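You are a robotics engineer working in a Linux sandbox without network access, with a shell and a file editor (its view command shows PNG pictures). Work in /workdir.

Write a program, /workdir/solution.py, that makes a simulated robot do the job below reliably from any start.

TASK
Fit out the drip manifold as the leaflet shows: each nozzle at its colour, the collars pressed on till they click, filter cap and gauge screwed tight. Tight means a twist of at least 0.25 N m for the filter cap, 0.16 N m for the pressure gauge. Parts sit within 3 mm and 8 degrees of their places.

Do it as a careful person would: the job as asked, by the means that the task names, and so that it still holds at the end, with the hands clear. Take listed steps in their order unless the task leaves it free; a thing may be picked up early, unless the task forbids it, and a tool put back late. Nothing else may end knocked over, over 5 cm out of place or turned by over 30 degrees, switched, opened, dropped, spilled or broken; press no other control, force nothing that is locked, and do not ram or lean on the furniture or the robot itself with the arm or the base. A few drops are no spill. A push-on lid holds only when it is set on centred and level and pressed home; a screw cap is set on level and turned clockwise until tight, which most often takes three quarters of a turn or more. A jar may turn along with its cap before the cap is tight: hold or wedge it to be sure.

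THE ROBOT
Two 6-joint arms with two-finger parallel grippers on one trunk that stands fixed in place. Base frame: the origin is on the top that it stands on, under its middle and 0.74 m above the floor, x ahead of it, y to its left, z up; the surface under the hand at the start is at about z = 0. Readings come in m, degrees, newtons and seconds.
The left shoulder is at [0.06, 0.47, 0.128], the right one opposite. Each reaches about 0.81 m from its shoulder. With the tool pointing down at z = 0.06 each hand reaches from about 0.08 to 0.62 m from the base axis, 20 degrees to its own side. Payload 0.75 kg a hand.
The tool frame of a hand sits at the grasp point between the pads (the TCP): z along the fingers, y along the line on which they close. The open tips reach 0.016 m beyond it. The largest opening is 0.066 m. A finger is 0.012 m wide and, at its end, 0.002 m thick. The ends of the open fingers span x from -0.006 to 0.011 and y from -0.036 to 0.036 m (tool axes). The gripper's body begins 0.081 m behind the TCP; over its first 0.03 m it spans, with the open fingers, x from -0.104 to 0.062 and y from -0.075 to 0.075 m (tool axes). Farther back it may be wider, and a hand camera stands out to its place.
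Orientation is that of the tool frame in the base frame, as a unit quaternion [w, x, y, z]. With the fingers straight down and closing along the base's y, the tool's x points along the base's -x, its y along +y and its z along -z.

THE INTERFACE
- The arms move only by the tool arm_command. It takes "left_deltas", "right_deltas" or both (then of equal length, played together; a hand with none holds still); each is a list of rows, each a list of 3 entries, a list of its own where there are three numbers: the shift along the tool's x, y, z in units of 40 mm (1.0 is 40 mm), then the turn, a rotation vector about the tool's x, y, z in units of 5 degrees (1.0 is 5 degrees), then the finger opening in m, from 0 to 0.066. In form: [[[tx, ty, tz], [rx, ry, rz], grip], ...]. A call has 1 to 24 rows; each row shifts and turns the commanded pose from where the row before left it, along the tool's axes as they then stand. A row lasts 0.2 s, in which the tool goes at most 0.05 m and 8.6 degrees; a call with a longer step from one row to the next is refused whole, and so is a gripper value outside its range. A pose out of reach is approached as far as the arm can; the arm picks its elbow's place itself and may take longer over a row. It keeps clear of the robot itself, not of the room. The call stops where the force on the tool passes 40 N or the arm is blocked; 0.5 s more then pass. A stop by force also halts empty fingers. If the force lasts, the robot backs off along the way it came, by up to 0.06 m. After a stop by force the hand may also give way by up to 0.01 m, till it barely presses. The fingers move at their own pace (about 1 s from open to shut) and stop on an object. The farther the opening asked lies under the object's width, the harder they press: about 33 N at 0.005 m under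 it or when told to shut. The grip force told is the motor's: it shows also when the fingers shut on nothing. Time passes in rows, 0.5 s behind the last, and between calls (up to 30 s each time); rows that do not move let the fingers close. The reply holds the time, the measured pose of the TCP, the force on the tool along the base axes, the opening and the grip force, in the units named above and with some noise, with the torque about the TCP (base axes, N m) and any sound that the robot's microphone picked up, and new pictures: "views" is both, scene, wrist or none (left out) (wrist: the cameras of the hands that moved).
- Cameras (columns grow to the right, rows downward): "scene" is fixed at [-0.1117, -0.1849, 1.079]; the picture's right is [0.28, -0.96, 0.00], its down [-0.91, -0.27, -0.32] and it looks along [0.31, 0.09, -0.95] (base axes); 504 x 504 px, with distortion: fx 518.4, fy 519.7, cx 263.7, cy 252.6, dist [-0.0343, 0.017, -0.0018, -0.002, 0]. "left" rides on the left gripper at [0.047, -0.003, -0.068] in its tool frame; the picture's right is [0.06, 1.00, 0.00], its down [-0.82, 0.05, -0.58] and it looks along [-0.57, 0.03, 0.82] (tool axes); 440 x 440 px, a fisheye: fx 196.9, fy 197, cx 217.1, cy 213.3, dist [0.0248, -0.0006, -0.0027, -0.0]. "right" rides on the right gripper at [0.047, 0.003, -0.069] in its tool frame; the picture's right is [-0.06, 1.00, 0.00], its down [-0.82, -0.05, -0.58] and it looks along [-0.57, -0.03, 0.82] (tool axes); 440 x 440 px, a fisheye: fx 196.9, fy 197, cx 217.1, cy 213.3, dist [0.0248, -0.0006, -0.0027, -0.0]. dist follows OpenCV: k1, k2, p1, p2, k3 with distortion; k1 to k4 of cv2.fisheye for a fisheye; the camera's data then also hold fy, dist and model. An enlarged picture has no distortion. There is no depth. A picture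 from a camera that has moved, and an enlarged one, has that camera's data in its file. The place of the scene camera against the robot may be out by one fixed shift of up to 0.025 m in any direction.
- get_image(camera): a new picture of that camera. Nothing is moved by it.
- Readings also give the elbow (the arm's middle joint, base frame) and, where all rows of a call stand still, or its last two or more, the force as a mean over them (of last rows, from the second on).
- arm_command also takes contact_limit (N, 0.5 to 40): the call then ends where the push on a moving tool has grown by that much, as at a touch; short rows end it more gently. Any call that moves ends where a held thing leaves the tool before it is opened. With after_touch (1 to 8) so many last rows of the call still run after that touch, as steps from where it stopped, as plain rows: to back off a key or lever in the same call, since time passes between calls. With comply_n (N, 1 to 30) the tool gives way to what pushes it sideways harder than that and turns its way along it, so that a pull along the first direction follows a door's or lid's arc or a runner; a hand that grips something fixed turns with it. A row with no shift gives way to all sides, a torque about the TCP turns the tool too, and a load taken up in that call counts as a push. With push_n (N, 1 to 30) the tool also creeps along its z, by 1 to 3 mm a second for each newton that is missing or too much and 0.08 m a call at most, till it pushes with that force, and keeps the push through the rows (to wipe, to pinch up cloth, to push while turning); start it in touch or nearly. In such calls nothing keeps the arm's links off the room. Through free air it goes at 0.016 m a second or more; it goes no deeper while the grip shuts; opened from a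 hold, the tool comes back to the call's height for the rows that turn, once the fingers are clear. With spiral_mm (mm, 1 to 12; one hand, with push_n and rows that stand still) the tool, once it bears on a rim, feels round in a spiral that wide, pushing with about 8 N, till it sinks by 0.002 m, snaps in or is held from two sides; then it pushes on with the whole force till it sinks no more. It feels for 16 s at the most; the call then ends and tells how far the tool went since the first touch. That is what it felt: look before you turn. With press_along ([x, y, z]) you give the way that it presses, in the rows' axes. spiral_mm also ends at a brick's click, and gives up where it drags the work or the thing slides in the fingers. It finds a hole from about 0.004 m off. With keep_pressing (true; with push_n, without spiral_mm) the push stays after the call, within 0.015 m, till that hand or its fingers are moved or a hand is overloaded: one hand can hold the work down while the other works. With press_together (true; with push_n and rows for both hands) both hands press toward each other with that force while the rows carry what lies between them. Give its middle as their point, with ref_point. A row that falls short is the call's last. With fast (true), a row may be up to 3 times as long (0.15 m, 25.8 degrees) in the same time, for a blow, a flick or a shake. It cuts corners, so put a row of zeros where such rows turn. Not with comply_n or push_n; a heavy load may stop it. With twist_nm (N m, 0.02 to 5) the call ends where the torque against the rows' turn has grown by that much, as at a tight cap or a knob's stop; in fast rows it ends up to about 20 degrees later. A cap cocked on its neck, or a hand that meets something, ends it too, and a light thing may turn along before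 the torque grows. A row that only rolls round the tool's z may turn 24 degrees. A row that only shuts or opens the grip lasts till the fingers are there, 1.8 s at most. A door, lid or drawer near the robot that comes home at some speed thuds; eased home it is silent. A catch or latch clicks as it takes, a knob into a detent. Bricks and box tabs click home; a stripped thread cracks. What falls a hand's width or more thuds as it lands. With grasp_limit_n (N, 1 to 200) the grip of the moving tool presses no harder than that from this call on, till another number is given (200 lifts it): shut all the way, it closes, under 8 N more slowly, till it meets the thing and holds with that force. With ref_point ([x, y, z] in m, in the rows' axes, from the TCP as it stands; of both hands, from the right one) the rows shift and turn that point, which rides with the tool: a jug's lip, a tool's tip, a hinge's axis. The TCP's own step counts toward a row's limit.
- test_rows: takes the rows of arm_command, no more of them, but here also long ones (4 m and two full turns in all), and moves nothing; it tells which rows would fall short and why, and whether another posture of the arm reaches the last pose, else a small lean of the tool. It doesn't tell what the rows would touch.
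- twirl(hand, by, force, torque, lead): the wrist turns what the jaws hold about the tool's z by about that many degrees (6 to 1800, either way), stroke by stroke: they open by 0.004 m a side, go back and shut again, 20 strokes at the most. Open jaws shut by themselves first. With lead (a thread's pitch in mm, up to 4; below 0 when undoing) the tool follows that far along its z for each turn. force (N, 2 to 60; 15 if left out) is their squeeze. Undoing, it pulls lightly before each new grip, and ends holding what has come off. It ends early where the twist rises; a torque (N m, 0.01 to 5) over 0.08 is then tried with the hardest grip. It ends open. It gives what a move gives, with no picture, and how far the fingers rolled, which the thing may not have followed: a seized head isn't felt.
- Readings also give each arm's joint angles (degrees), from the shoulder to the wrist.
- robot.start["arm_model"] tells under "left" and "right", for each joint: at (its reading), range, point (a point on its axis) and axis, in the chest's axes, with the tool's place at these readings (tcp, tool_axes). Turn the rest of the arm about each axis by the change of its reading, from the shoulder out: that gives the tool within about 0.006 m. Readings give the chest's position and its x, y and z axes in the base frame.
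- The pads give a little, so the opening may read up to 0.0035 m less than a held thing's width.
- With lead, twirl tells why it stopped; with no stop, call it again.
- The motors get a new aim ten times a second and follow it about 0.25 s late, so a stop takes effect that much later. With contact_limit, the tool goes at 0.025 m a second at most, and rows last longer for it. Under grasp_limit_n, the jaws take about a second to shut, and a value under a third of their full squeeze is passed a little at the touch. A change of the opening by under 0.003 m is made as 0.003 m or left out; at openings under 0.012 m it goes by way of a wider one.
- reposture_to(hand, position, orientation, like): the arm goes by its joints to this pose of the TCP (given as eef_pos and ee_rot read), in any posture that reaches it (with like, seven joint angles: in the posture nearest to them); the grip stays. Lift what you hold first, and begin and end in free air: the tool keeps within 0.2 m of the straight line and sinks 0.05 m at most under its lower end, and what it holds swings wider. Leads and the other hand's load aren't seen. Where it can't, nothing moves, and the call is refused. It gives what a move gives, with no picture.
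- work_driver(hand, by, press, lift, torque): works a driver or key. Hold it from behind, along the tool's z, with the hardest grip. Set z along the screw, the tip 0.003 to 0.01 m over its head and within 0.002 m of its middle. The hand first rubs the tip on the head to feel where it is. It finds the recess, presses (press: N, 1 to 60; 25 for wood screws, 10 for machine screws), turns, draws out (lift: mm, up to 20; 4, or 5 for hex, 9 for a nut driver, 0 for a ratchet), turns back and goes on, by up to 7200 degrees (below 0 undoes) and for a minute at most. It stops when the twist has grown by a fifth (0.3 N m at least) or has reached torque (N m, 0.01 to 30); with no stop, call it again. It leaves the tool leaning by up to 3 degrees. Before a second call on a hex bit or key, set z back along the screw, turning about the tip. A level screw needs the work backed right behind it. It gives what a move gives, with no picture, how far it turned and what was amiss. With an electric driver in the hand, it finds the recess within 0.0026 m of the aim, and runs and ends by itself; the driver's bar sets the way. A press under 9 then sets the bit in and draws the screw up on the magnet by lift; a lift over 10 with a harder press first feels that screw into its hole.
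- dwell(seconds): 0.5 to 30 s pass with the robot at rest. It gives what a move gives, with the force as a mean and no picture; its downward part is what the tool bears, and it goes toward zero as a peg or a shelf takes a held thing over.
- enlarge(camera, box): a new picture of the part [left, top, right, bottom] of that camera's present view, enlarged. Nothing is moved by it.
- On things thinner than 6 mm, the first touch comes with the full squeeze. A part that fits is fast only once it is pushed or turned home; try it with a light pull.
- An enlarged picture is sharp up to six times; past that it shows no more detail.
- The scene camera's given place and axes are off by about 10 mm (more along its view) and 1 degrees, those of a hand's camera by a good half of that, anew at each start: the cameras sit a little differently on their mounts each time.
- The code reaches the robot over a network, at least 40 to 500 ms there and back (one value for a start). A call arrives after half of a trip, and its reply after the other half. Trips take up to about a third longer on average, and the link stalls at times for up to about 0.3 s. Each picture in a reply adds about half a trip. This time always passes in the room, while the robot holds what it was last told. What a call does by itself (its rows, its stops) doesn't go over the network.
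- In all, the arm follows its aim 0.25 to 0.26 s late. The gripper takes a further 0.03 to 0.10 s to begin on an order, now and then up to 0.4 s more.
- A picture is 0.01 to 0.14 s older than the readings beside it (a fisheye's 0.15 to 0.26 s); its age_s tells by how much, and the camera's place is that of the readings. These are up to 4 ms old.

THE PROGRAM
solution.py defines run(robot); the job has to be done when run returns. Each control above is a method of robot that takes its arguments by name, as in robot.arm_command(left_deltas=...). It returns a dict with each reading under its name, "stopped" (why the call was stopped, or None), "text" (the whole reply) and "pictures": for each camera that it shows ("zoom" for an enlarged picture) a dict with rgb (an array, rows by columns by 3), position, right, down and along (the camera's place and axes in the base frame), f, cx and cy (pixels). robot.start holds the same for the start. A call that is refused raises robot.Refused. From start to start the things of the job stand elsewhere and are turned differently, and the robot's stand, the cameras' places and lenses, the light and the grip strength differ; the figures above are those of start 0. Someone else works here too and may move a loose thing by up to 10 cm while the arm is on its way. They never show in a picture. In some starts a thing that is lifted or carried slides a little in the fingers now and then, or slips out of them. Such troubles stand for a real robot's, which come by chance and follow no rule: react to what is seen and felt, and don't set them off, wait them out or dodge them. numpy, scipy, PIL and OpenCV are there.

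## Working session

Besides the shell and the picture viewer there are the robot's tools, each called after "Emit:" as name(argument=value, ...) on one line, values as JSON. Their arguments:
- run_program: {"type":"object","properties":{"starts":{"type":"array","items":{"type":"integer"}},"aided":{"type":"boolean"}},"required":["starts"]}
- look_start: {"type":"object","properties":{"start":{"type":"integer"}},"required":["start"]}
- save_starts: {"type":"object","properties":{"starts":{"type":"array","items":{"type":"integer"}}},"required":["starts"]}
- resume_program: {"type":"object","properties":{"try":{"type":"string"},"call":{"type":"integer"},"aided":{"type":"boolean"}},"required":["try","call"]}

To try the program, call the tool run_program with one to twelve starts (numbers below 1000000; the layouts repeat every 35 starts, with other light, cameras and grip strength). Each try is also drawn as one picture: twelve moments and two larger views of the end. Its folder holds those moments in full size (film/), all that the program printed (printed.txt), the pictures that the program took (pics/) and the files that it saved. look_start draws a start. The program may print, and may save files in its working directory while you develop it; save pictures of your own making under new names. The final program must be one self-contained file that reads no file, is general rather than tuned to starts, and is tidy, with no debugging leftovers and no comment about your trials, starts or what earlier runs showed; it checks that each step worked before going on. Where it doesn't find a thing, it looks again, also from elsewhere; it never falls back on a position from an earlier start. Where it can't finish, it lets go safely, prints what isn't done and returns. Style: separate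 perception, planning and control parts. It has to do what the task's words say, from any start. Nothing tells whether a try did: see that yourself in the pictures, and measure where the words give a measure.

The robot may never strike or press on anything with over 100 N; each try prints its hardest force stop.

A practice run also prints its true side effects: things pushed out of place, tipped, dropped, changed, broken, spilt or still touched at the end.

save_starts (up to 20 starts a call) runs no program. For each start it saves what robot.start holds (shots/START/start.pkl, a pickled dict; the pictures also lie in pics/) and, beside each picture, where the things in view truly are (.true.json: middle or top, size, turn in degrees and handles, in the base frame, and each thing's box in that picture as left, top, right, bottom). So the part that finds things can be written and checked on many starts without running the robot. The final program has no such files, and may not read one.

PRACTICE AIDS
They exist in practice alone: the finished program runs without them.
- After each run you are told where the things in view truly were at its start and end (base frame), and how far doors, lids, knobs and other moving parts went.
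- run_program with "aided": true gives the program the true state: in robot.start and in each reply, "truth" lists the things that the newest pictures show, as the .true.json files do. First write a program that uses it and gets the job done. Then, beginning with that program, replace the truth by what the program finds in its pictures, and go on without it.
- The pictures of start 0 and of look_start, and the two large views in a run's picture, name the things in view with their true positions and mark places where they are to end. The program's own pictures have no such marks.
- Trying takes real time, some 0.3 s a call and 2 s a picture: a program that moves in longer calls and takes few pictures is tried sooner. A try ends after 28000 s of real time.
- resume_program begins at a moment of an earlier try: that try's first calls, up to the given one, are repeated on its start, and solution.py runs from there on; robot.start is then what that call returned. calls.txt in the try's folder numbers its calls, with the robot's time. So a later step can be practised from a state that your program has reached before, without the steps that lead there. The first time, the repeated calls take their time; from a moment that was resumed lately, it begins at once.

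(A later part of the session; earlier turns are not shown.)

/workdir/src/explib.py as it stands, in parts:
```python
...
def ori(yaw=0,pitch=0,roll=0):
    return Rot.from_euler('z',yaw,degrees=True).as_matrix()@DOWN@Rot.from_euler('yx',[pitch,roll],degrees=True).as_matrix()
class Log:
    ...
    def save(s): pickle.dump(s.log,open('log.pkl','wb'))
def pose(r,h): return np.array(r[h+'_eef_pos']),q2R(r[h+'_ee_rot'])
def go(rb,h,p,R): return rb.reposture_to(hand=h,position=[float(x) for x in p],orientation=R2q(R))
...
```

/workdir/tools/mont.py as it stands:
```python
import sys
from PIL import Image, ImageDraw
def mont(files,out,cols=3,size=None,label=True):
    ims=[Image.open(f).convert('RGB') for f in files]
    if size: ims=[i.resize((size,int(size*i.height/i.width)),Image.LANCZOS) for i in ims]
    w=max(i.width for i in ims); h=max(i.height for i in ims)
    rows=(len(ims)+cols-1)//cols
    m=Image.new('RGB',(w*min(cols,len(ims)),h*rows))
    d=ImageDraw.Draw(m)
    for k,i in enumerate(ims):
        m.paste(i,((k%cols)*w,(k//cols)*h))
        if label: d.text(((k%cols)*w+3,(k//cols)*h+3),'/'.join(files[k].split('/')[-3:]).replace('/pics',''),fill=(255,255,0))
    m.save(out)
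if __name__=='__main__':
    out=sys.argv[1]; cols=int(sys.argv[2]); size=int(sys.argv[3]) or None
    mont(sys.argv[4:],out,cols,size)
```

```bash
cd /workdir; ls runs; cat runs/004*/printed.txt; ls runs/004*/ runs/004*/pics | head -30
```

```text
002_start1
003_start0
004_start0
[ 0.3294 -0.1015  0.1169]
ax0 cmd 0 [0.1 0.  0.3] [0. 0. 0.] [0.3, 0.2, 0.7] [53.9, 21.9, 0.0, 81.2, -0.1, 77.8, 53.6] 6.8
ax0 cmd 1 [0.1 0.  0.5] [0. 0. 0.] [-0.4, -0.6, 0.6] [53.9, 21.9, 0.0, 81.2, -0.1, 77.8, 53.6] 7.8
ax0 cmd 2 [ 0.2 -0.1  0.7] [0.11 0.   0.11] [0.8, 0.5, 1.7] [53.9, 21.9, 0.0, 81.2, -0.1, 77.7, 53.8] 8.9
ax0 cmd 3 [ 1.2 -0.3  2.4] [0.23 0.12 0.11] [1.1, 1.9, 1.6] [54.0, 21.9, 0.0, 81.5, -0.1, 77.6, 53.8] 10.0
ax0 cmd 4 [2.4 0.1 2.7] [0.23 0.12 0.11] [1.3, 1.9, 0.5] [54.1, 21.9, 0.0, 81.6, -0.1, 77.6, 54.0] 11.1
ax0 cmd 6 [3.9 0.1 4.1] [0.46 0.35 0.11] [1.5, 2.2, 1.2] [54.2, 21.9, 0.0, 81.9, -0.1, 77.5, 54.1] 12.1
ax0 cmd 8 [ 6.6 -0.2  6.3] [0.69 0.57 0.11] [2.2, 2.5, 1.1] [54.5, 21.9, 0.0, 82.4, -0.1, 77.4, 54.4] 13.2
ax0 cmd 7 [7.  0.  6.3] [0.69 0.57 0.11] [0.0, 0.5, -0.5] [54.6, 21.9, 0.0, 82.4, -0.1, 77.4, 54.4] 14.3
ax0 cmd 6 [7.  0.  6.2] [0.69 0.57 0.11] [0.1, 0.4, -0.1] [54.6, 21.9, 0.0, 82.4, -0.1, 77.4, 54.4] 15.3
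ax0 cmd 5 [ 6.6 -0.1  6.1] [0.69 0.46 0.11] [-0.6, -0.9, -2.2] [54.5, 21.9, 0.0, 82.4, -0.1, 77.3, 54.4] 16.4
ax0 cmd 4 [ 6.3 -0.2  6. ] [0.57 0.46 0.11] [-1.6, -1.3, -0.7] [54.5, 21.9, 0.0, 82.4, -0.1, 77.3, 54.4] 17.5
ax0 cmd 2 [ 4.2 -0.5  5.1] [0.46 0.35 0.11] [-2.4, -2.0, -0.5] [54.3, 21.9, 0.0, 82.1, -0.1, 77.3, 54.2] 18.5
ax0 cmd 0 [ 2.9 -0.5  4.5] [0.34 0.23 0.11] [-2.3, -2.3, 0.2] [54.1, 21.9, 0.0, 82.0, -0.1, 77.4, 54.0] 19.6
ax0 cmd -2 [ 0.5 -0.4  3.5] [0.23 0.12 0.23] [-1.8, -3.0, -1.8] [53.9, 22.1, 0.0, 81.5, -0.1, 77.5, 53.8] 20.7
ax0 cmd -4 [-2.2  0.1  3.9] [0.23 0.23 0.11] [-2.4, -3.3, -1.0] [53.6, 22.5, 0.0, 81.0, -0.1, 77.7, 53.6] 21.8
ax0 cmd 0 [-2.2  0.2  3.9] [0.23 0.23 0.11] [1.2, 1.5, 0.5] [53.6, 22.5, 0.0, 80.9, -0.1, 77.7, 53.6] 22.8
ax1 cmd 0 [-2.1  0.1  4.1] [0.23 0.23 0.11] [0.7, 0.4, 0.9] [53.7, 22.5, 0.0, 81.0, -0.1, 77.7, 53.6] 23.9
ax1 cmd 1 [-1.   0.6  4. ] [0.23 0.23 0.11] [0.1, -0.4, 0.5] [53.8, 22.5, 0.0, 81.0, -0.1, 77.7, 53.7] 25.0
ax1 cmd 2 [-0.8  0.7  4.1] [0.23 0.23 0.11] [-0.6, -0.6, -0.3] [53.8, 22.5, 0.0, 81.0, -0.1, 77.7, 53.7] 26.0
ax1 cmd 3 [-0.1  1.3  4.1] [0.23 0.23 0.11] [-1.3, -2.2, -1.1] [54.0, 22.5, 0.0, 81.0, -0.1, 77.7, 53.8] 27.1
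ax1 cmd 4 [-0.1  1.8  4.1] [0.23 0.23 0.11] [-2.2, -3.5, -0.8] [54.0, 22.6, 0.0, 80.9, -0.1, 77.7, 53.9] 28.2
ax1 cmd 6 [-0.7  3.9  4. ] [0.23 0.12 0.11] [-2.1, -2.0, -1.5] [54.1, 22.9, 0.0, 80.3, -0.1, 77.8, 54.0] 29.2
ax1 cmd 8 [-0.4  5.5  3.8] [0.23 0.12 0.11] [-1.5, -3.7, -1.2] [54.2, 23.1, 0.0, 79.9, -0.1, 78.0, 54.1] 30.3
ax1 cmd 7 [-0.4  5.7  3.7] [0.23 0.12 0.11] [-1.8, -3.5, -1.2] [54.2, 23.2, 0.0, 79.9, -0.1, 78.0, 54.1] 31.4
ax1 cmd 6 [-0.5  5.8  3.7] [0.23 0.12 0.11] [0.6, 1.6, 0.6] [54.2, 23.2, 0.0, 79.8, 0.0, 78.0, 54.1] 32.4
ax1 cmd 5 [-0.4  5.7  3.8] [0.23 0.12 0.11] [0.5, 0.3, 1.1] [54.2, 23.2, 0.0, 79.9, 0.0, 78.0, 54.1] 33.5
ax1 cmd 4 [-0.4  5.6  3.9] [0.23 0.23 0.11] [1.0, 1.0, 0.7] [54.2, 23.2, 0.0, 79.9, 0.0, 78.0, 54.1] 34.5
ax1 cmd 2 [0.7 3.7 6.7] [0.57 0.57 0.11] [1.8, 3.1, 0.4] [54.2, 23.2, 0.0, 80.4, 0.0, 78.0, 54.1] 35.6
ax1 cmd 0 [0.1 1.6 8.5] [0.8  0.69 0.23] [2.7, 3.6, -0.3] [54.0, 23.2, 0.0, 80.8, 0.0, 77.8, 53.9] 36.7
ax1 cmd -2 [ 0.9 -1.  11.5] [1.14 0.81 0.23] [2.7, 2.9, -0.4] [53.9, 23.1, 0.0, 81.5, 0.0, 77.6, 53.8] 37.7
ax1 cmd -4 [ 0.7 -2.2 11.1] [1.14 0.81 0.23] [3.0, 3.8, 0.1] [53.8, 22.9, 0.0, 81.7, 0.0, 77.6, 53.7] 38.8
ax1 cmd 0 [ 0.7 -2.3 11. ] [1.14 0.81 0.23] [0.1, -0.2, -0.1] [53.8, 22.9, 0.0, 81.8, 0.0, 77.5, 53.7] 39.9
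ax2 cmd 0 [ 0.7 -2.2 10.7] [1.14 0.81 0.23] [0.8, 0.2, -1.2] [53.8, 22.9, 0.0, 81.8, 0.0, 77.5, 53.7] 40.9
ax2 cmd 1 [ 0.6 -2.  10.5] [1.03 0.81 0.23] [0.6, 0.9, -0.8] [53.8, 22.8, 0.0, 81.7, 0.0, 77.5, 53.7] 42.0
ax2 cmd 2 [ 0.5 -1.8 10.4] [1.03 0.69 0.23] [1.0, 1.5, -0.6] [53.8, 22.8, 0.0, 81.7, 0.0, 77.5, 53.7] 43.1
ax2 cmd 3 [-0.3 -0.7 10.3] [0.69 0.57 0.11] [1.6, 2.0, 0.4] [53.8, 22.8, 0.0, 81.7, 0.0, 77.2, 53.7] 44.1
ax2 cmd 4 [-0.2 -0.7 10.4] [0.69 0.57 0.11] [1.3, 1.3, 1.1] [53.8, 22.8, 0.0, 81.7, 0.0, 77.1, 53.7] 45.2
ax2 cmd 6 [-0.2 -0.2 11.1] [0.46 0.46 0.11] [1.6, 2.1, -0.4] [53.8, 22.8, 0.0, 81.9, 0.0, 76.8, 53.7] 46.3
ax2 cmd 8 [-0.5  0.2 11.6] [0.34 0.35 0.11] [1.5, 2.0, 0.9] [53.8, 22.8, 0.0, 81.9, 0.0, 76.5, 53.7] 47.4
ax2 cmd 7 [-0.8  0.1 11.5] [0.46 0.35 0.11] [1.2, 2.3, 0.4] [53.8, 22.8, 0.0, 82.0, 0.0, 76.5, 53.7] 48.4
ax2 cmd 6 [-0.7  0.1 11.6] [0.46 0.35 0.11] [1.5, 1.6, 0.0] [53.8, 22.8, 0.0, 82.0, 0.0, 76.5, 53.7] 49.5
ax2 cmd 5 [-0.6  0.1 11.6] [0.46 0.35 0.11] [-0.8, 0.3, -0.4] [53.8, 22.8, 0.0, 82.0, 0.0, 76.5, 53.7] 50.6
ax2 cmd 4 [ 0.  -0.3 11.8] [0.57 0.46 0.11] [-0.3, -0.8, -1.0] [53.8, 22.8, 0.0, 82.0, 0.0, 76.7, 53.7] 51.6
ax2 cmd 2 [ 0.8 -1.4 11.3] [0.8  0.69 0.11] [-0.8, -1.6, -1.0] [53.8, 22.8, 0.0, 82.0, 0.0, 77.1, 53.7] 52.7
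ax2 cmd 0 [ 0.6 -1.2 10.1] [0.8  0.69 0.11] [-1.7, -1.3, -1.3] [53.8, 22.8, 0.0, 81.7, 0.0, 77.4, 53.7] 53.8
ax2 cmd -2 [ 0.8 -0.9  8.8] [0.8  0.69 0.11] [-0.3, -1.6, -1.8] [53.8, 22.8, 0.0, 81.5, 0.0, 77.6, 53.7] 54.9
ax2 cmd -4 [ 0.9 -1.2  8. ] [1.03 0.8  0.11] [-1.2, -0.7, -1.4] [53.8, 22.7, 0.0, 81.4, 0.0, 77.9, 53.7] 55.9
ax2 cmd 0 [ 0.4 -0.7  7.3] [0.8  0.69 0.11] [0.3, -0.5, -0.1] [53.8, 22.7, 0.0, 81.2, 0.0, 77.9, 53.7] 57.0
clock: 57.0
left_eef_pos: [0.2996, 0.4004, 0.2461]
left_ee_rot: [-0.005, 0.001, 1.0, 0.001]
left_wrist_force: [-0.8, 0.5, -1.0]
left_wrist_torque: [-0.02, 0.02, 0.0]
left_finger_gap: 0.066
left_gripper_force: 0.1
left_joint angles: [16.2, -20.2, 0.0, 107.2, 0.0, 93.7, 16.1]
left_elbow: [0.014, 0.483, 0.43]
right_eef_pos: [0.329, -0.1023, 0.1096]
right_ee_rot: [-0.009, -0.001, 1.0, -0.013]
right_wrist_force: [0.3, -0.5, -0.1]
right_wrist_torque: [-0.1, 0.05, -0.04]
right_finger_gap: 0.066
right_gripper_force: 0.2
right_joint angles: [53.8, 22.7, 0.0, 81.2, 0.0, 77.9, 53.7]
right_elbow: [0.161, -0.332, 0.3822]
right joints allow a turn about the tool's z of: [120.0, -220.0]
chest position: [-0.0001, -0.0001, 0.128]
chest axes: [[1.0, 0.0, 0.0], [0.0, 1.0, 0.0], [0.0, 0.0, 1.0]]
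runs/004_start0/:
calls.txt
film
film.png
log.pkl
pics
printed.txt
solution.py

runs/004_start0/pics:
000_left.json
000_left.png
000_right.json
000_right.png
000_scene.json
000_scene.png
005_right.json
005_right.png
006_zoom.json
006_zoom.png
007_zoom.json
007_zoom.png
009_zoom.json
009_zoom.png
011_zoom.json
011_zoom.png
013_zoom.json
013_zoom.png
015_zoom.json
015_zoom.png
```

```bash
cd /workdir; P=runs/004_start0/pics; python3 tools/mont.py v/a.png 3 0 $P/005_right.png $P/006_zoom.png $P/007_zoom.png; cat $P/005_right.json $P/006_zoom.json $P/007_zoom.json
```

```text
{"position": [0.2839, -0.0975, 0.1849], "right": [0.0556, 0.9984, -0.0124], "down": [0.8211, -0.0387, 0.5695], "along": [0.5681, -0.0418, -0.8219], "f": 196.9, "cx": 217.1, "cy": 213.3, "fy": 197.0, "dist": [0.0248, -0.0006, -0.0027, -0.0], "model": "fisheye", "age_s": 0.181}{"position": [0.2838, -0.0975, 0.1849], "right": [0.0556, 0.9984, -0.0124], "down": [0.8211, -0.0387, 0.5695], "along": [0.5681, -0.0418, -0.8219], "f": 275.7, "cx": 212.3, "cy": 320.0, "age_s": 0.202}{"position": [0.2838, -0.0975, 0.1848], "right": [0.0556, 0.9984, -0.0125], "down": [0.8211, -0.0386, 0.5694], "along": [0.568, -0.0419, -0.8219], "f": 214.1, "cx": 458.9, "cy": 458.9, "age_s": 0.203}
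```

View /workdir/v/a.png

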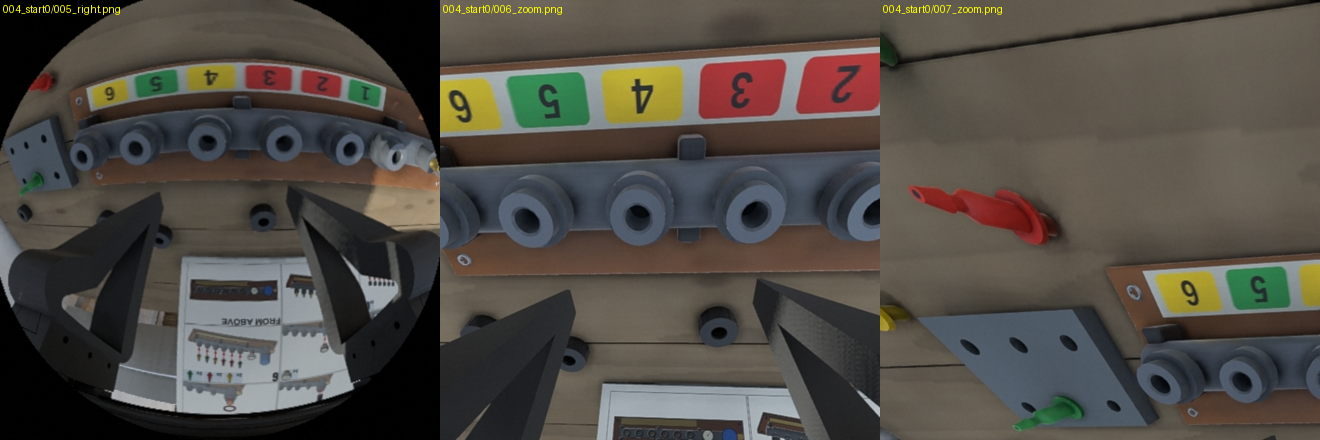

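```bash
cd /workdir; cat > src/cam.py <<'EOF'
class Cam:
    def __init__(s,p):
        s.p=np.array(p['position'],float); M=np.array([p['right'],p['down'],p['along']],float).T
        u,_,vt=np.linalg.svd(M); s.R=u@vt
        s.f=p['f']; s.fy=p.get('fy',p['f']); s.c=np.array([p['cx'],p['cy']]); s.model=p.get('model','pin'); s.k=np.array(p.get('dist',[0]*5),float)
        s.rgb=p.get('rgb')
    def px(s,X):
        X=np.asarray(X,float); x,y,z=X[...,0],X[...,1],X[...,2]
        if s.model=='fisheye':
            r=np.hypot(x,y)+1e-12; t=np.arctan2(r,z); k=s.k; t2=t*t
            g=t*(1+t2*(k[0]+t2*(k[1]+t2*(k[2]+t2*k[3]))))/r; a,b=x*g,y*g
        else:
            z=np.maximum(z,1e-4); a,b=x/z,y/z
            if s.model=='radial':
                k=s.k; r2=a*a+b*b; g=1+r2*(k[0]+r2*(k[1]+r2*k[4]))
                a,b=a*g+2*k[2]*a*b+k[3]*(r2+2*a*a), b*g+k[2]*(r2+2*b*b)+2*k[3]*a*b
        return np.stack([a*s.f,b*s.fy],-1)+s.c
    def proj(s,X): return s.px((np.asarray(X,float)-s.p)@s.R)
    def rays(s,uv):
        uv=np.asarray(uv,float); n=(uv-s.c)/[s.f,s.fy]
        if s.model=='fisheye':
            r=np.linalg.norm(n,axis=-1)+1e-12; t=r.copy(); k=s.k
            for _ in range(8): t2=t*t; t=r/(1+t2*(k[0]+t2*(k[1]+t2*(k[2]+t2*k[3]))))
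            d=np.concatenate([n*(np.sin(t)/r)[...,None],np.cos(t)[...,None]],-1)
        else:
            m=n.copy()
            if s.model=='radial':
                for _ in range(6): m=m+n-(s.px(np.concatenate([m,np.ones_like(m[...,:1])],-1))-s.c)/[s.f,s.fy]
            d=np.concatenate([m,np.ones_like(m[...,:1])],-1); d/=np.linalg.norm(d,axis=-1,keepdims=True)
        return d@s.R.T
    def plane(s,uv,z):
        d=s.rays(uv); return s.p+d*((z-s.p[2])/d[...,2])[...,None]
EOF
cat >> src/explib.py <<'EOF'
CAMT={'left':np.array([0.047,-0.003,-0.068]),'right':np.array([0.047,0.003,-0.069])}
def aim(rb,h,target,dist,yaw,pitch,roll=0,off=12):
    """camera looks at target, seen off degrees above the picture's middle"""
    R=ori(yaw,pitch,roll); a=np.radians(34.7-off); d=np.array([-np.sin(a),0,np.cos(a)])
    p=np.array(target)-R@(CAMT[h]+d*dist)
    go(rb,h,p,R); rb.dwell(seconds=0.6); return p
def zoom(rb,h,half,off=12):
    c=np.array([217,213-197*np.radians(off)]); w=197*np.radians(half)
    return rb.enlarge(camera=h,box=[int(c[0]-w),int(c[1]-w),int(c[0]+w),int(c[1]+w)])
EOF
cat src/explib.py src/cam.py > solution.py; cat >> solution.py <<'EOF'
def run(robot):
    rb=Log(robot)
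    def v(h,t,d,yaw,pitch,half=18):
        try:
            R=ori(yaw,pitch); a=np.radians(22.7); p=np.array(t)-R@(CAMT[h]+np.array([-np.sin(a),0,np.cos(a)])*d)
            q,Rq=pose(rb.last,h); go(rb,h,[q[0],q[1],max(q[2],0.16)],Rq); go(rb,h,[p[0],p[1],max(p[2],0.16)],R)
            aim(rb,h,t,d,yaw,pitch); zoom(rb,h,half); print(len(rb.log)-1,h,t,np.round(p,3))
        except rb.Refused as e: print('ref',t,str(e)[:150])
    try:
        go(rb,'right',[0.30,-0.40,0.25],ori())
        v('left',[0.363,0.366,0.019],0.17,-20,0)
        v('left',[0.363,0.366,0.019],0.17,20,-40)
        v('left',[0.49,0.323,0.017],0.16,10,-45)
        v('left',[0.49,0.323,0.017],0.16,10,0)
        v('left',[0.231,0.342,0.024],0.19,-40,-30)
        v('left',[0.32,0.16,0.05],0.18,-40,-50,20)
        v('left',[0.32,0.16,0.07],0.17,-40,10,20)
        v('left',[0.32,0.085,0.05],0.15,-40,-50)
        v('left',[0.32,0.02,0.05],0.15,-40,-50)
        v('left',[0.172,-0.063,0.031],0.18,-80,-45)
        go(rb,'left',[0.2,0.1,0.25],ori(-60))
        go(rb,'left',[0.3,0.4,0.25],ori(0))
        v('right',[0.098,-0.138,0.026],0.16,80,-35)
        v('right',[0.425,-0.264,0.008],0.14,60,-20)
        v('right',[0.425,-0.264,0.008],0.14,60,15)
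        v('right',[0.32,-0.16,0.05],0.14,60,15)
    finally: rb.save()
EOF
```

```text
(no output)
```

Emit:
run_program(starts=[0])

```text
start 0: the program ran to its end; ended at 85 s after 73 calls; force stops 1, the hardest at 40 N; side effects: none; picture: runs/005_start0/film.png
truly, at the start (base frame, m): green nozzle middle [0.174, -0.32, 0.026], turned 46.0 degrees; red nozzle middle [0.098, -0.138, 0.026], turned 61.0 degrees; red nozzle middle [0.233, -0.289, 0.026], turned 84.0 degrees; yellow nozzle middle [0.137, -0.267, 0.026], turned -59.0 degrees; green nozzle middle [0.345, -0.355, 0.029], turned -90.0 degrees; yellow nozzle middle [0.271, -0.454, 0.026], turned 20.0 degrees; filter screen middle [0.172, -0.063, 0.031], turned -101.0 degrees; sealing ring middle [0.363, 0.366, 0.019], turned -108.0 degrees; lock collar middle [0.43, -0.002, 0.008], turned 76.0 degrees; lock collar middle [0.418, -0.062, 0.008], turned -120.0 degrees; lock collar middle [0.45, -0.191, 0.008], turned -122.0 degrees; lock collar middle [0.425, -0.264, 0.008], turned -10.0 degrees; lock collar middle [0.484, -0.324, 0.008], turned -173.0 degrees; lock collar middle [0.409, -0.467, 0.008], turned 35.0 degrees; filter cap middle [0.231, 0.342, 0.024], turned 180.0 degrees; pressure gauge middle [0.49, 0.323, 0.017], turned 148.0 degrees
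truly, at the end (base frame, m): green nozzle middle [0.174, -0.32, 0.026], turned 46.0 degrees; red nozzle middle [0.098, -0.138, 0.026], turned 61.0 degrees; red nozzle middle [0.233, -0.289, 0.026], turned 84.0 degrees; yellow nozzle middle [0.137, -0.267, 0.026], turned -59.0 degrees; green nozzle middle [0.345, -0.355, 0.029], turned -90.0 degrees; yellow nozzle middle [0.271, -0.454, 0.026], turned 20.0 degrees; filter screen middle [0.172, -0.063, 0.031], turned -101.0 degrees; sealing ring middle [0.363, 0.366, 0.019], turned -108.0 degrees; lock collar middle [0.43, -0.002, 0.008], turned 76.0 degrees; lock collar middle [0.418, -0.062, 0.008], turned -120.0 degrees; lock collar middle [0.45, -0.191, 0.008], turned -122.0 degrees; lock collar middle [0.392, -0.182, 0.008], turned -12.0 degrees; lock collar middle [0.484, -0.324, 0.008], turned -173.0 degrees; lock collar middle [0.409, -0.467, 0.008], turned 35.0 degrees; filter cap middle [0.231, 0.342, 0.024], turned 180.0 degrees; pressure gauge middle [0.49, 0.323, 0.017], turned 148.0 degrees
6 left [0.363, 0.366, 0.019] [0.347 0.375 0.108]
11 left [0.363, 0.366, 0.019] [0.295 0.344 0.075]
16 left [0.49, 0.323, 0.017] [0.424 0.314 0.063]
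21 left [0.49, 0.323, 0.017] [0.475 0.323 0.097]
26 left [0.231, 0.342, 0.024] [0.174 0.393 0.104]
31 left [0.32, 0.16, 0.05] [0.253 0.22  0.096]
36 left [0.32, 0.16, 0.07] [0.32  0.164 0.161]
41 left [0.32, 0.085, 0.05] [0.275 0.126 0.087]
46 left [0.32, 0.02, 0.05] [0.275 0.061 0.087]
51 left [0.172, -0.063, 0.031] [0.16  0.021 0.084]
58 right [0.098, -0.138, 0.026] [ 0.091 -0.195  0.082]
63 right [0.425, -0.264, 0.008] [ 0.414 -0.289  0.062]
68 right [0.425, -0.264, 0.008] [ 0.432 -0.258  0.068]
73 right [0.32, -0.16, 0.05] [ 0.327 -0.154  0.11 ]
```

```bash
cd /workdir; P=runs/005_start0/pics; python3 tools/mont.py v/a.png 4 0 $P/*zoom.png
```

```text
(no output)
```

View /workdir/v/a.png

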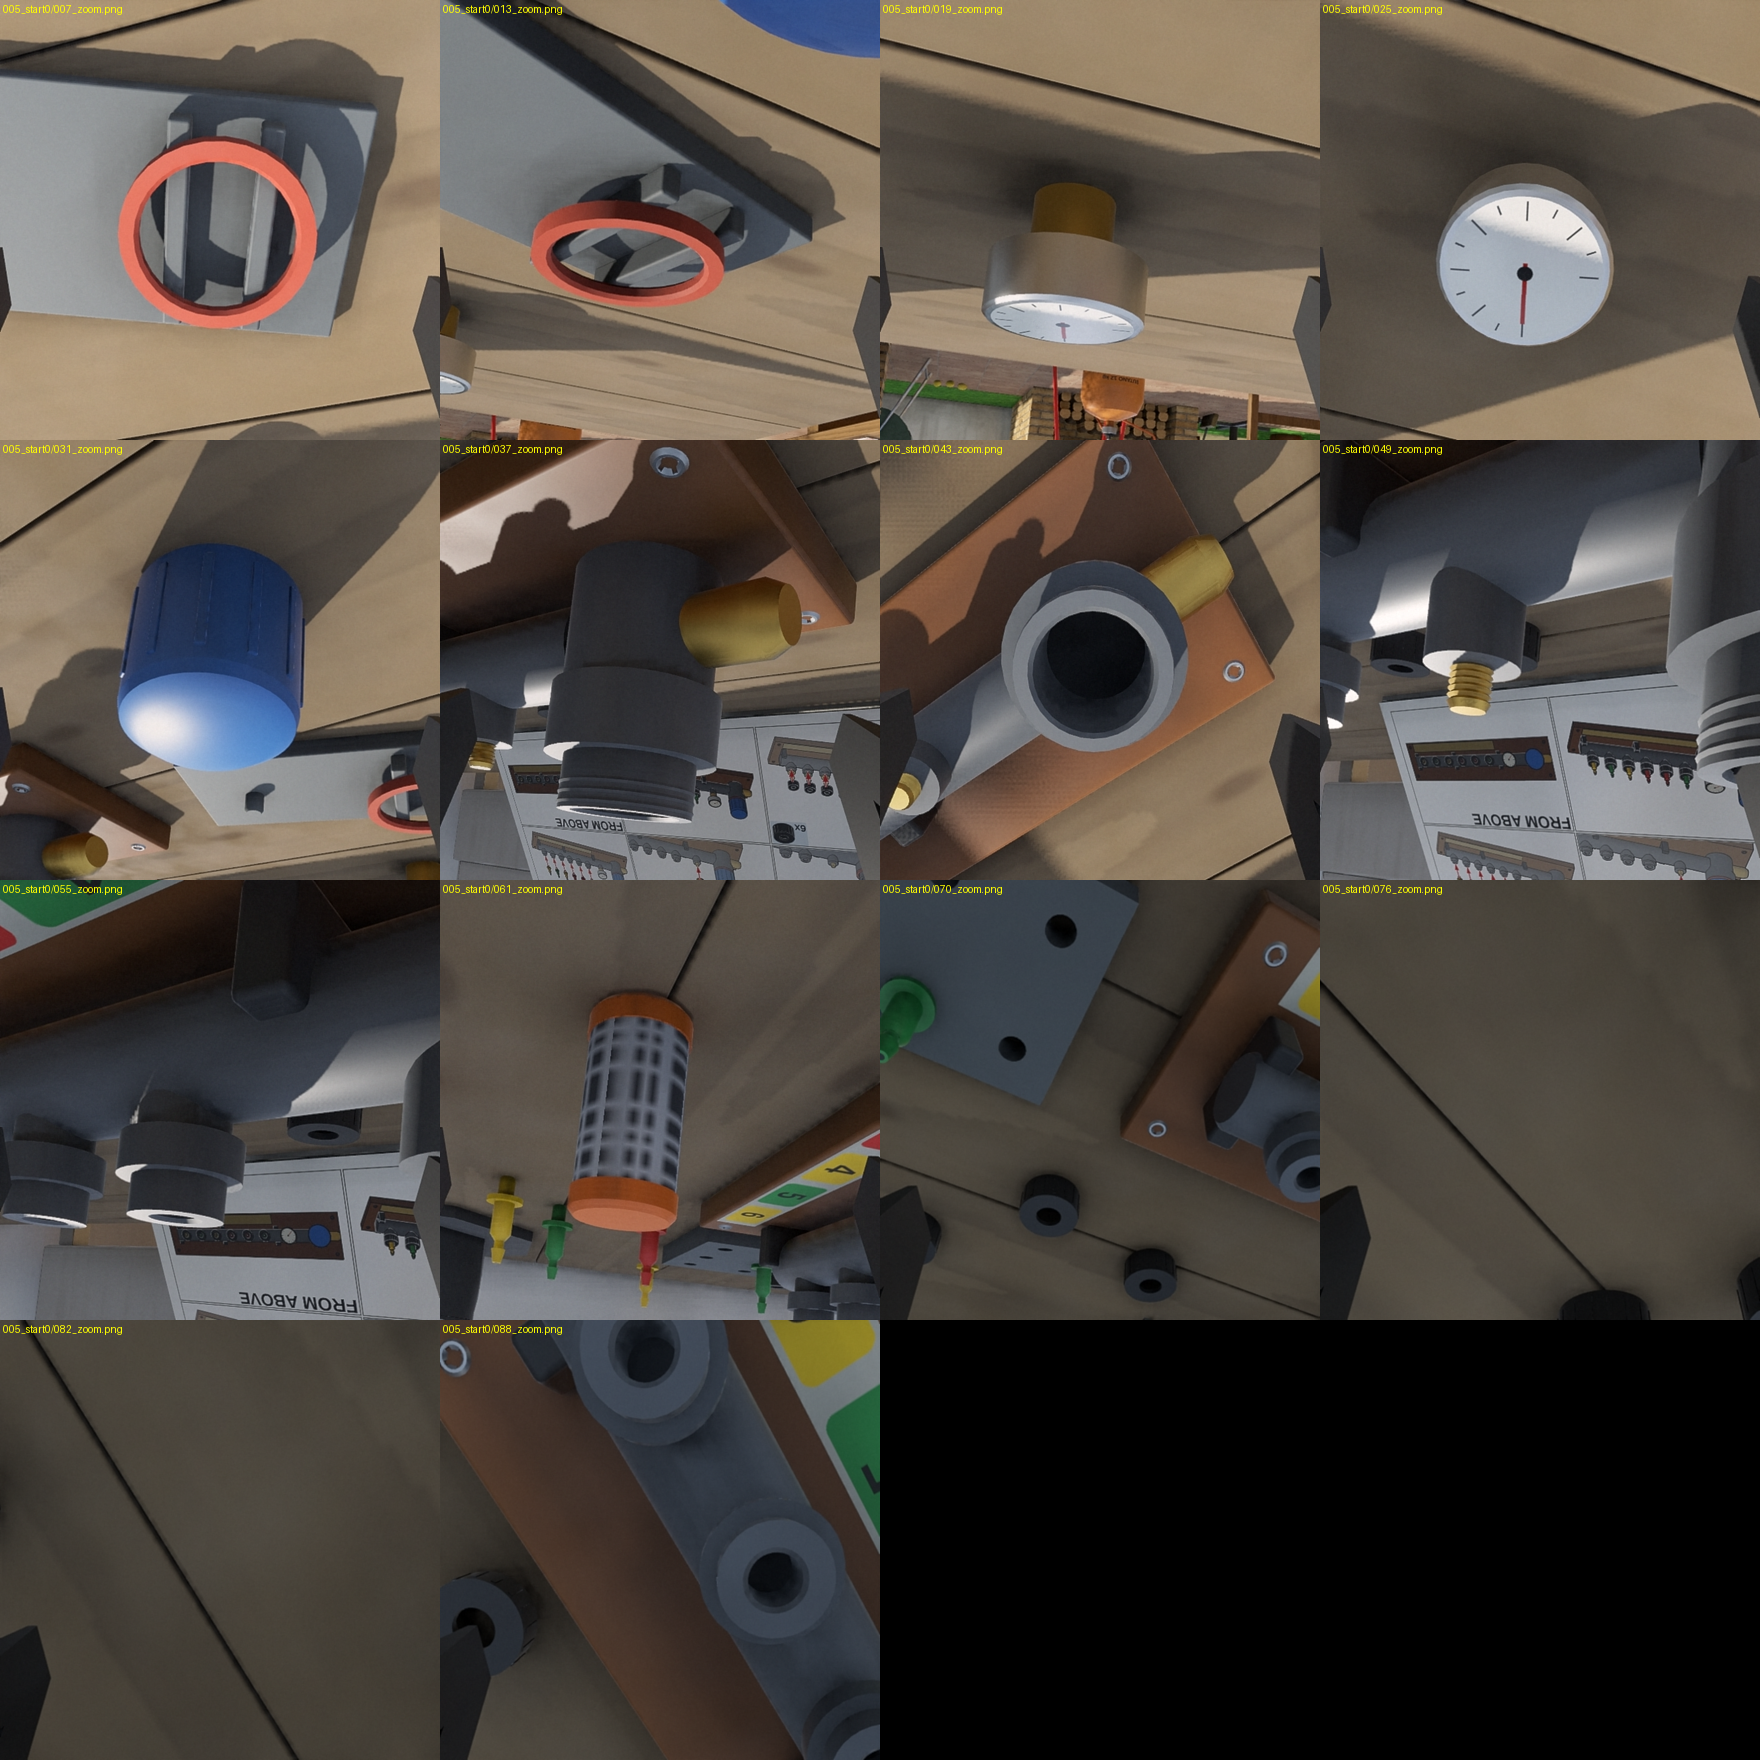

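```bash
cd /workdir; python3 - <<'EOF'
import pickle
L=pickle.load(open('runs/005_start0/log.pkl','rb'))
for i,(n,k,d) in enumerate(L):
    if d.get('stopped') or 53<=i<=58: print(i,n,k,d.get('stopped'),d.get('right_eef_pos'),d.get('right_wrist_force'),d.get('right_elbow'),d.get('right_joint angles'))
EOF
ls runs/005_start0/film
```

```text
39 reposture_to {'hand': 'left', 'position': [0.27526700232047957, 0.12645166372233657, 0.08690076247957518], 'orientation': [0.3971312619671029, 0.3099755192194447, 0.8516507396391465, -0.14454395845259901]} stopped (left hand): the force on the tool passed its limit at 40 N (the readings are from after the stop); the commanded pose is now the measured one [0.2991, -0.3998, 0.2457] [0.3, 0.4, 0.2] [0.0149, -0.4831, 0.43] [16.2, -20.0, 0.0, 107.2, 0.1, 93.8, 16.4]
53 reposture_to {'hand': 'left', 'position': [0.3, 0.4, 0.25], 'orientation': [0.0, 0.0, 1.0, 0.0]} None [0.2991, -0.3998, 0.2459] [1.1, -0.1, -0.1] [0.0149, -0.4831, 0.43] [16.2, -20.1, 0.0, 107.2, 0.1, 93.8, 16.4]
54 reposture_to {'hand': 'right', 'position': [0.2991, -0.3998, 0.2459], 'orientation': [-0.006999811007654156, 0.001999946002186901, 0.9999730010934508, -0.0009999730010934506]} None [0.2991, -0.3998, 0.2454] [0.5, 0.2, 0.9] [0.0149, -0.4831, 0.43] [16.2, -20.0, 0.0, 107.2, 0.1, 93.8, 16.4]
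55 reposture_to {'hand': 'right', 'position': [0.09102782984938113, -0.194817453267917, 0.16], 'orientation': [0.2303540067238979, -0.6130374390889877, 0.7305895704290553, 0.1932899620822314]} stopped (right hand): the arm was blocked; the commanded pose is now the measured one [0.2639, -0.3034, 0.2002] [-1.3, -0.8, -0.8] [0.007, -0.5152, 0.4257] [40.6, -24.4, 0.0, 120.0, -1.8, 74.5, 13.9]
56 reposture_to {'hand': 'right', 'position': [0.09102782984938113, -0.194817453267917, 0.08193297735493095], 'orientation': [0.2303540067238979, -0.6130374390889877, 0.7305895704290553, 0.1932899620822314]} stopped (right hand): the arm was blocked (upper arm on something outside); the commanded pose is now the measured one [0.2655, -0.2958, 0.1863] [-1.1, -0.2, -1.8] [0.0092, -0.516, 0.426] [42.0, -24.1, 0.0, 122.7, -2.4, 69.7, 13.9]
57 dwell {'seconds': 0.6} None [0.2655, -0.2956, 0.1866] [-1.4, -0.7, -0.7] [0.0092, -0.516, 0.426] [42.0, -24.1, 0.0, 122.6, -2.3, 69.7, 13.9]
58 enlarge {'camera': 'right', 'box': [155, 109, 278, 233]} None None None None None
00_0s.png
01_6s.png
02_17s.png
03_22s.png
04_33s.png
05_40s.png
06_51s.png
07_58s.png
08_68s.png
09_74s.png
10_85s.png
11_85s.png
```

View /workdir/runs/005_start0/film.png

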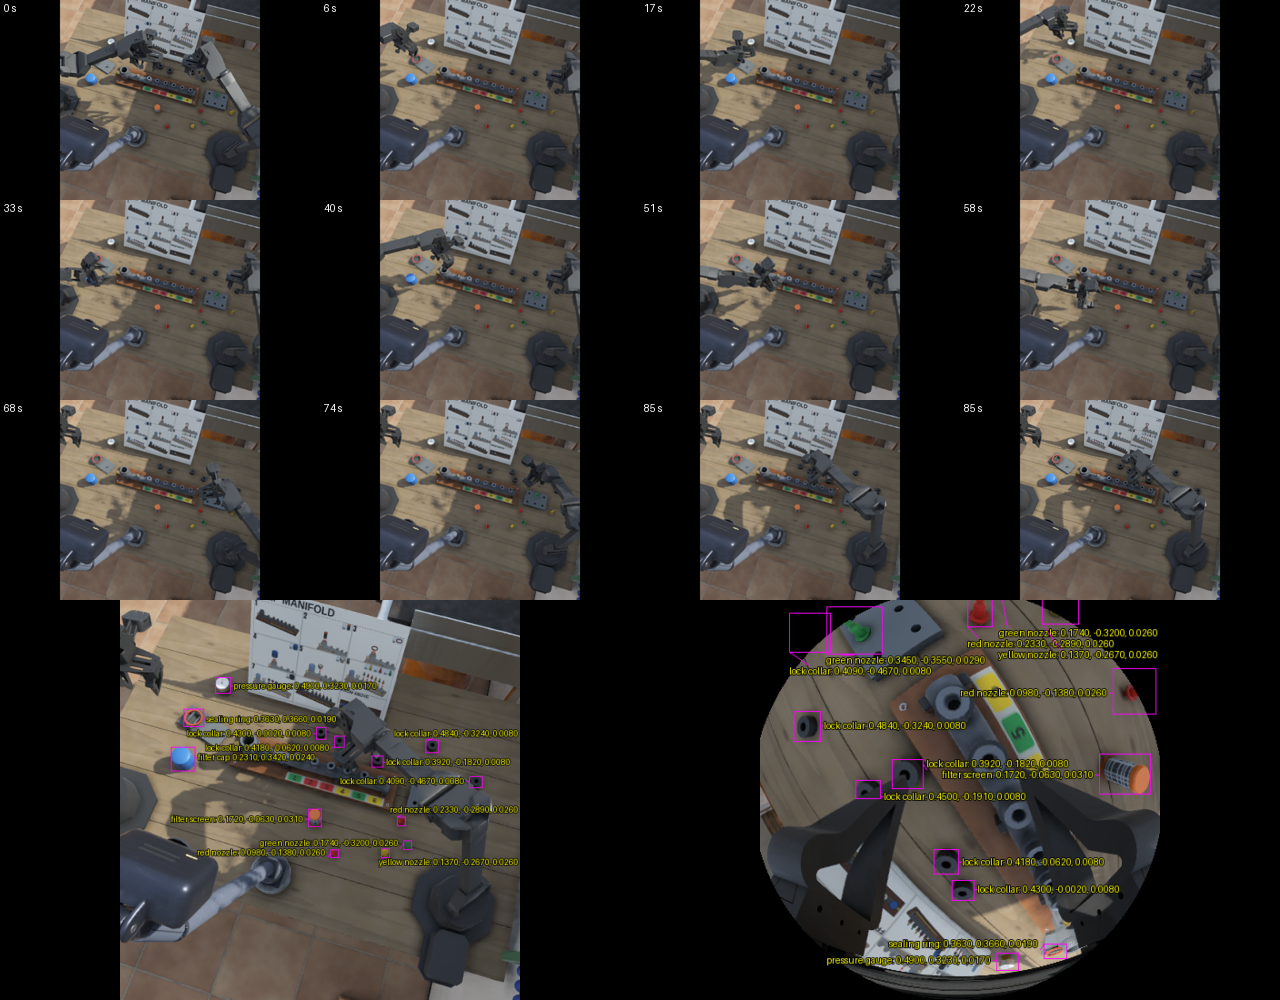

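```bash
cd /workdir
cat src/explib.py src/cam.py > solution.py; cat >> solution.py <<'EOF'
def run(robot):
    rb=Log(robot)
    try:
        go(rb,'right',[0.42,-0.45,0.25],ori())
        for p,yaw in (([0.25,-0.10,0.33],-115),([0.05,-0.10,0.33],-100)):
            if yaw==-100: p=[0.17,-0.15,0.40]
            go(rb,'left',p,ori(yaw,-60)); rb.dwell(seconds=0.6)
            rb.get_image(camera='left'); rb.enlarge(camera='left',box=[80,60,354,334])
        rb.get_image(camera='scene')
    finally: rb.save()
EOF
python3 - <<'EOF'
from PIL import Image
ims=[Image.open(f'/workdir/shots/{s}/pics/000_scene.png').crop((254,0,504,300)).resize((500,600),Image.LANCZOS) for s in (9,10,14,16)]
m=Image.new('RGB',(2000,600))
for i,im in enumerate(ims): m.paste(im,(i*500,0))
m.save('/workdir/v/b.png')
EOF
```

```text
(no output)
```

View /workdir/v/b.png

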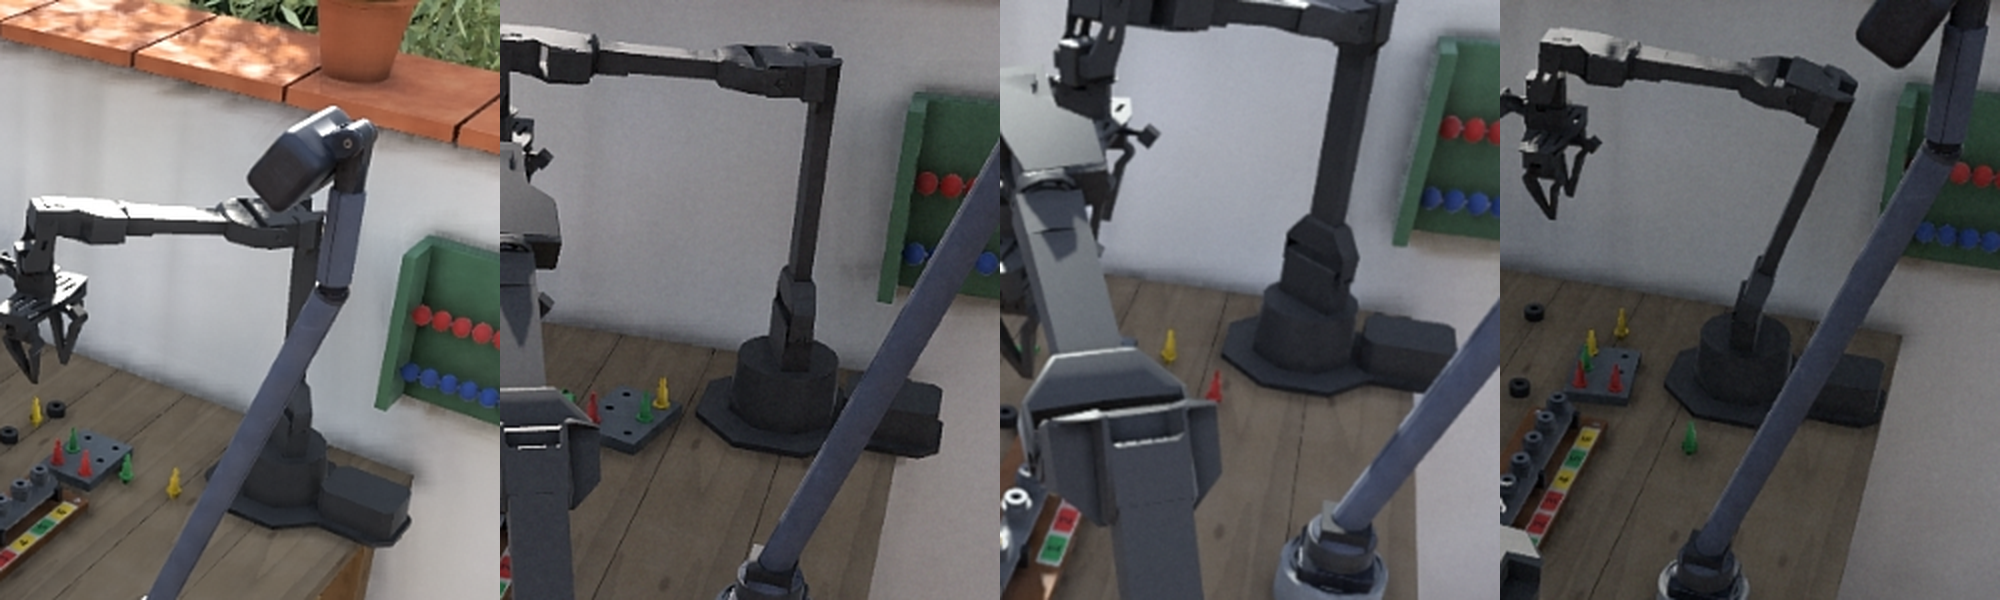

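```bash
cd /workdir; cat > tools/lib.py <<'EOF'
import numpy as np, cv2, json, pickle, glob, sys
from scipy.spatial.transform import Rotation as Rot
exec(open('/workdir/src/cam.py').read())
def load(f):
    f=f[:-4] if f.endswith('.png') else f
    p=json.load(open(f+'.json')); p['rgb']=cv2.imread(f+'.png')[...,::-1].copy(); return p
def save(f,im): cv2.imwrite(f,np.ascontiguousarray(im[...,::-1]) if im.ndim==3 else im)
def ortho(c,xr,yr,res,z=0):
    xs=np.arange(xr[1],xr[0],-res); ys=np.arange(yr[1],yr[0],-res)
    X=np.stack(np.meshgrid(xs,ys,indexing='ij')+(np.full((len(xs),len(ys)),z),),-1)
    uv=c.proj(X).astype(np.float32); return cv2.remap(c.rgb,uv[...,0],uv[...,1],cv2.INTER_LINEAR)
def grid(ims,cols):
    h=max(i.shape[0] for i in ims); w=max(i.shape[1] for i in ims); rows=(len(ims)+cols-1)//cols
    m=np.zeros((h*rows,w*cols,3),np.uint8)
    for k,i in enumerate(ims): m[k//cols*h:k//cols*h+i.shape[0],k%cols*w:k%cols*w+i.shape[1]]=i
    return m
EOF
python3 - <<'EOF'
import sys; sys.path.insert(0,'tools')
from lib import *
ims=[]
for s in range(20):
    c=Cam(load(f'shots/{s}/pics/000_scene'))
    im=ortho(c,(-0.2,0.8),(-0.75,0.75),0.003).copy()
    for y in (-0.6,-0.55): cv2.line(im,(int((0.75-y)/.003),0),(int((0.75-y)/.003),333),(255,0,0),1)
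    for x in (0.5,): cv2.line(im,(0,int((0.8-x)/.003)),(500,int((0.8-x)/.003)),(255,0,0),1)
    cv2.putText(im,str(s),(5,20),0,0.7,(255,255,0),2); ims.append(im)
save('v/a.png',grid(ims,4))
EOF
```

```text
(no output)
```

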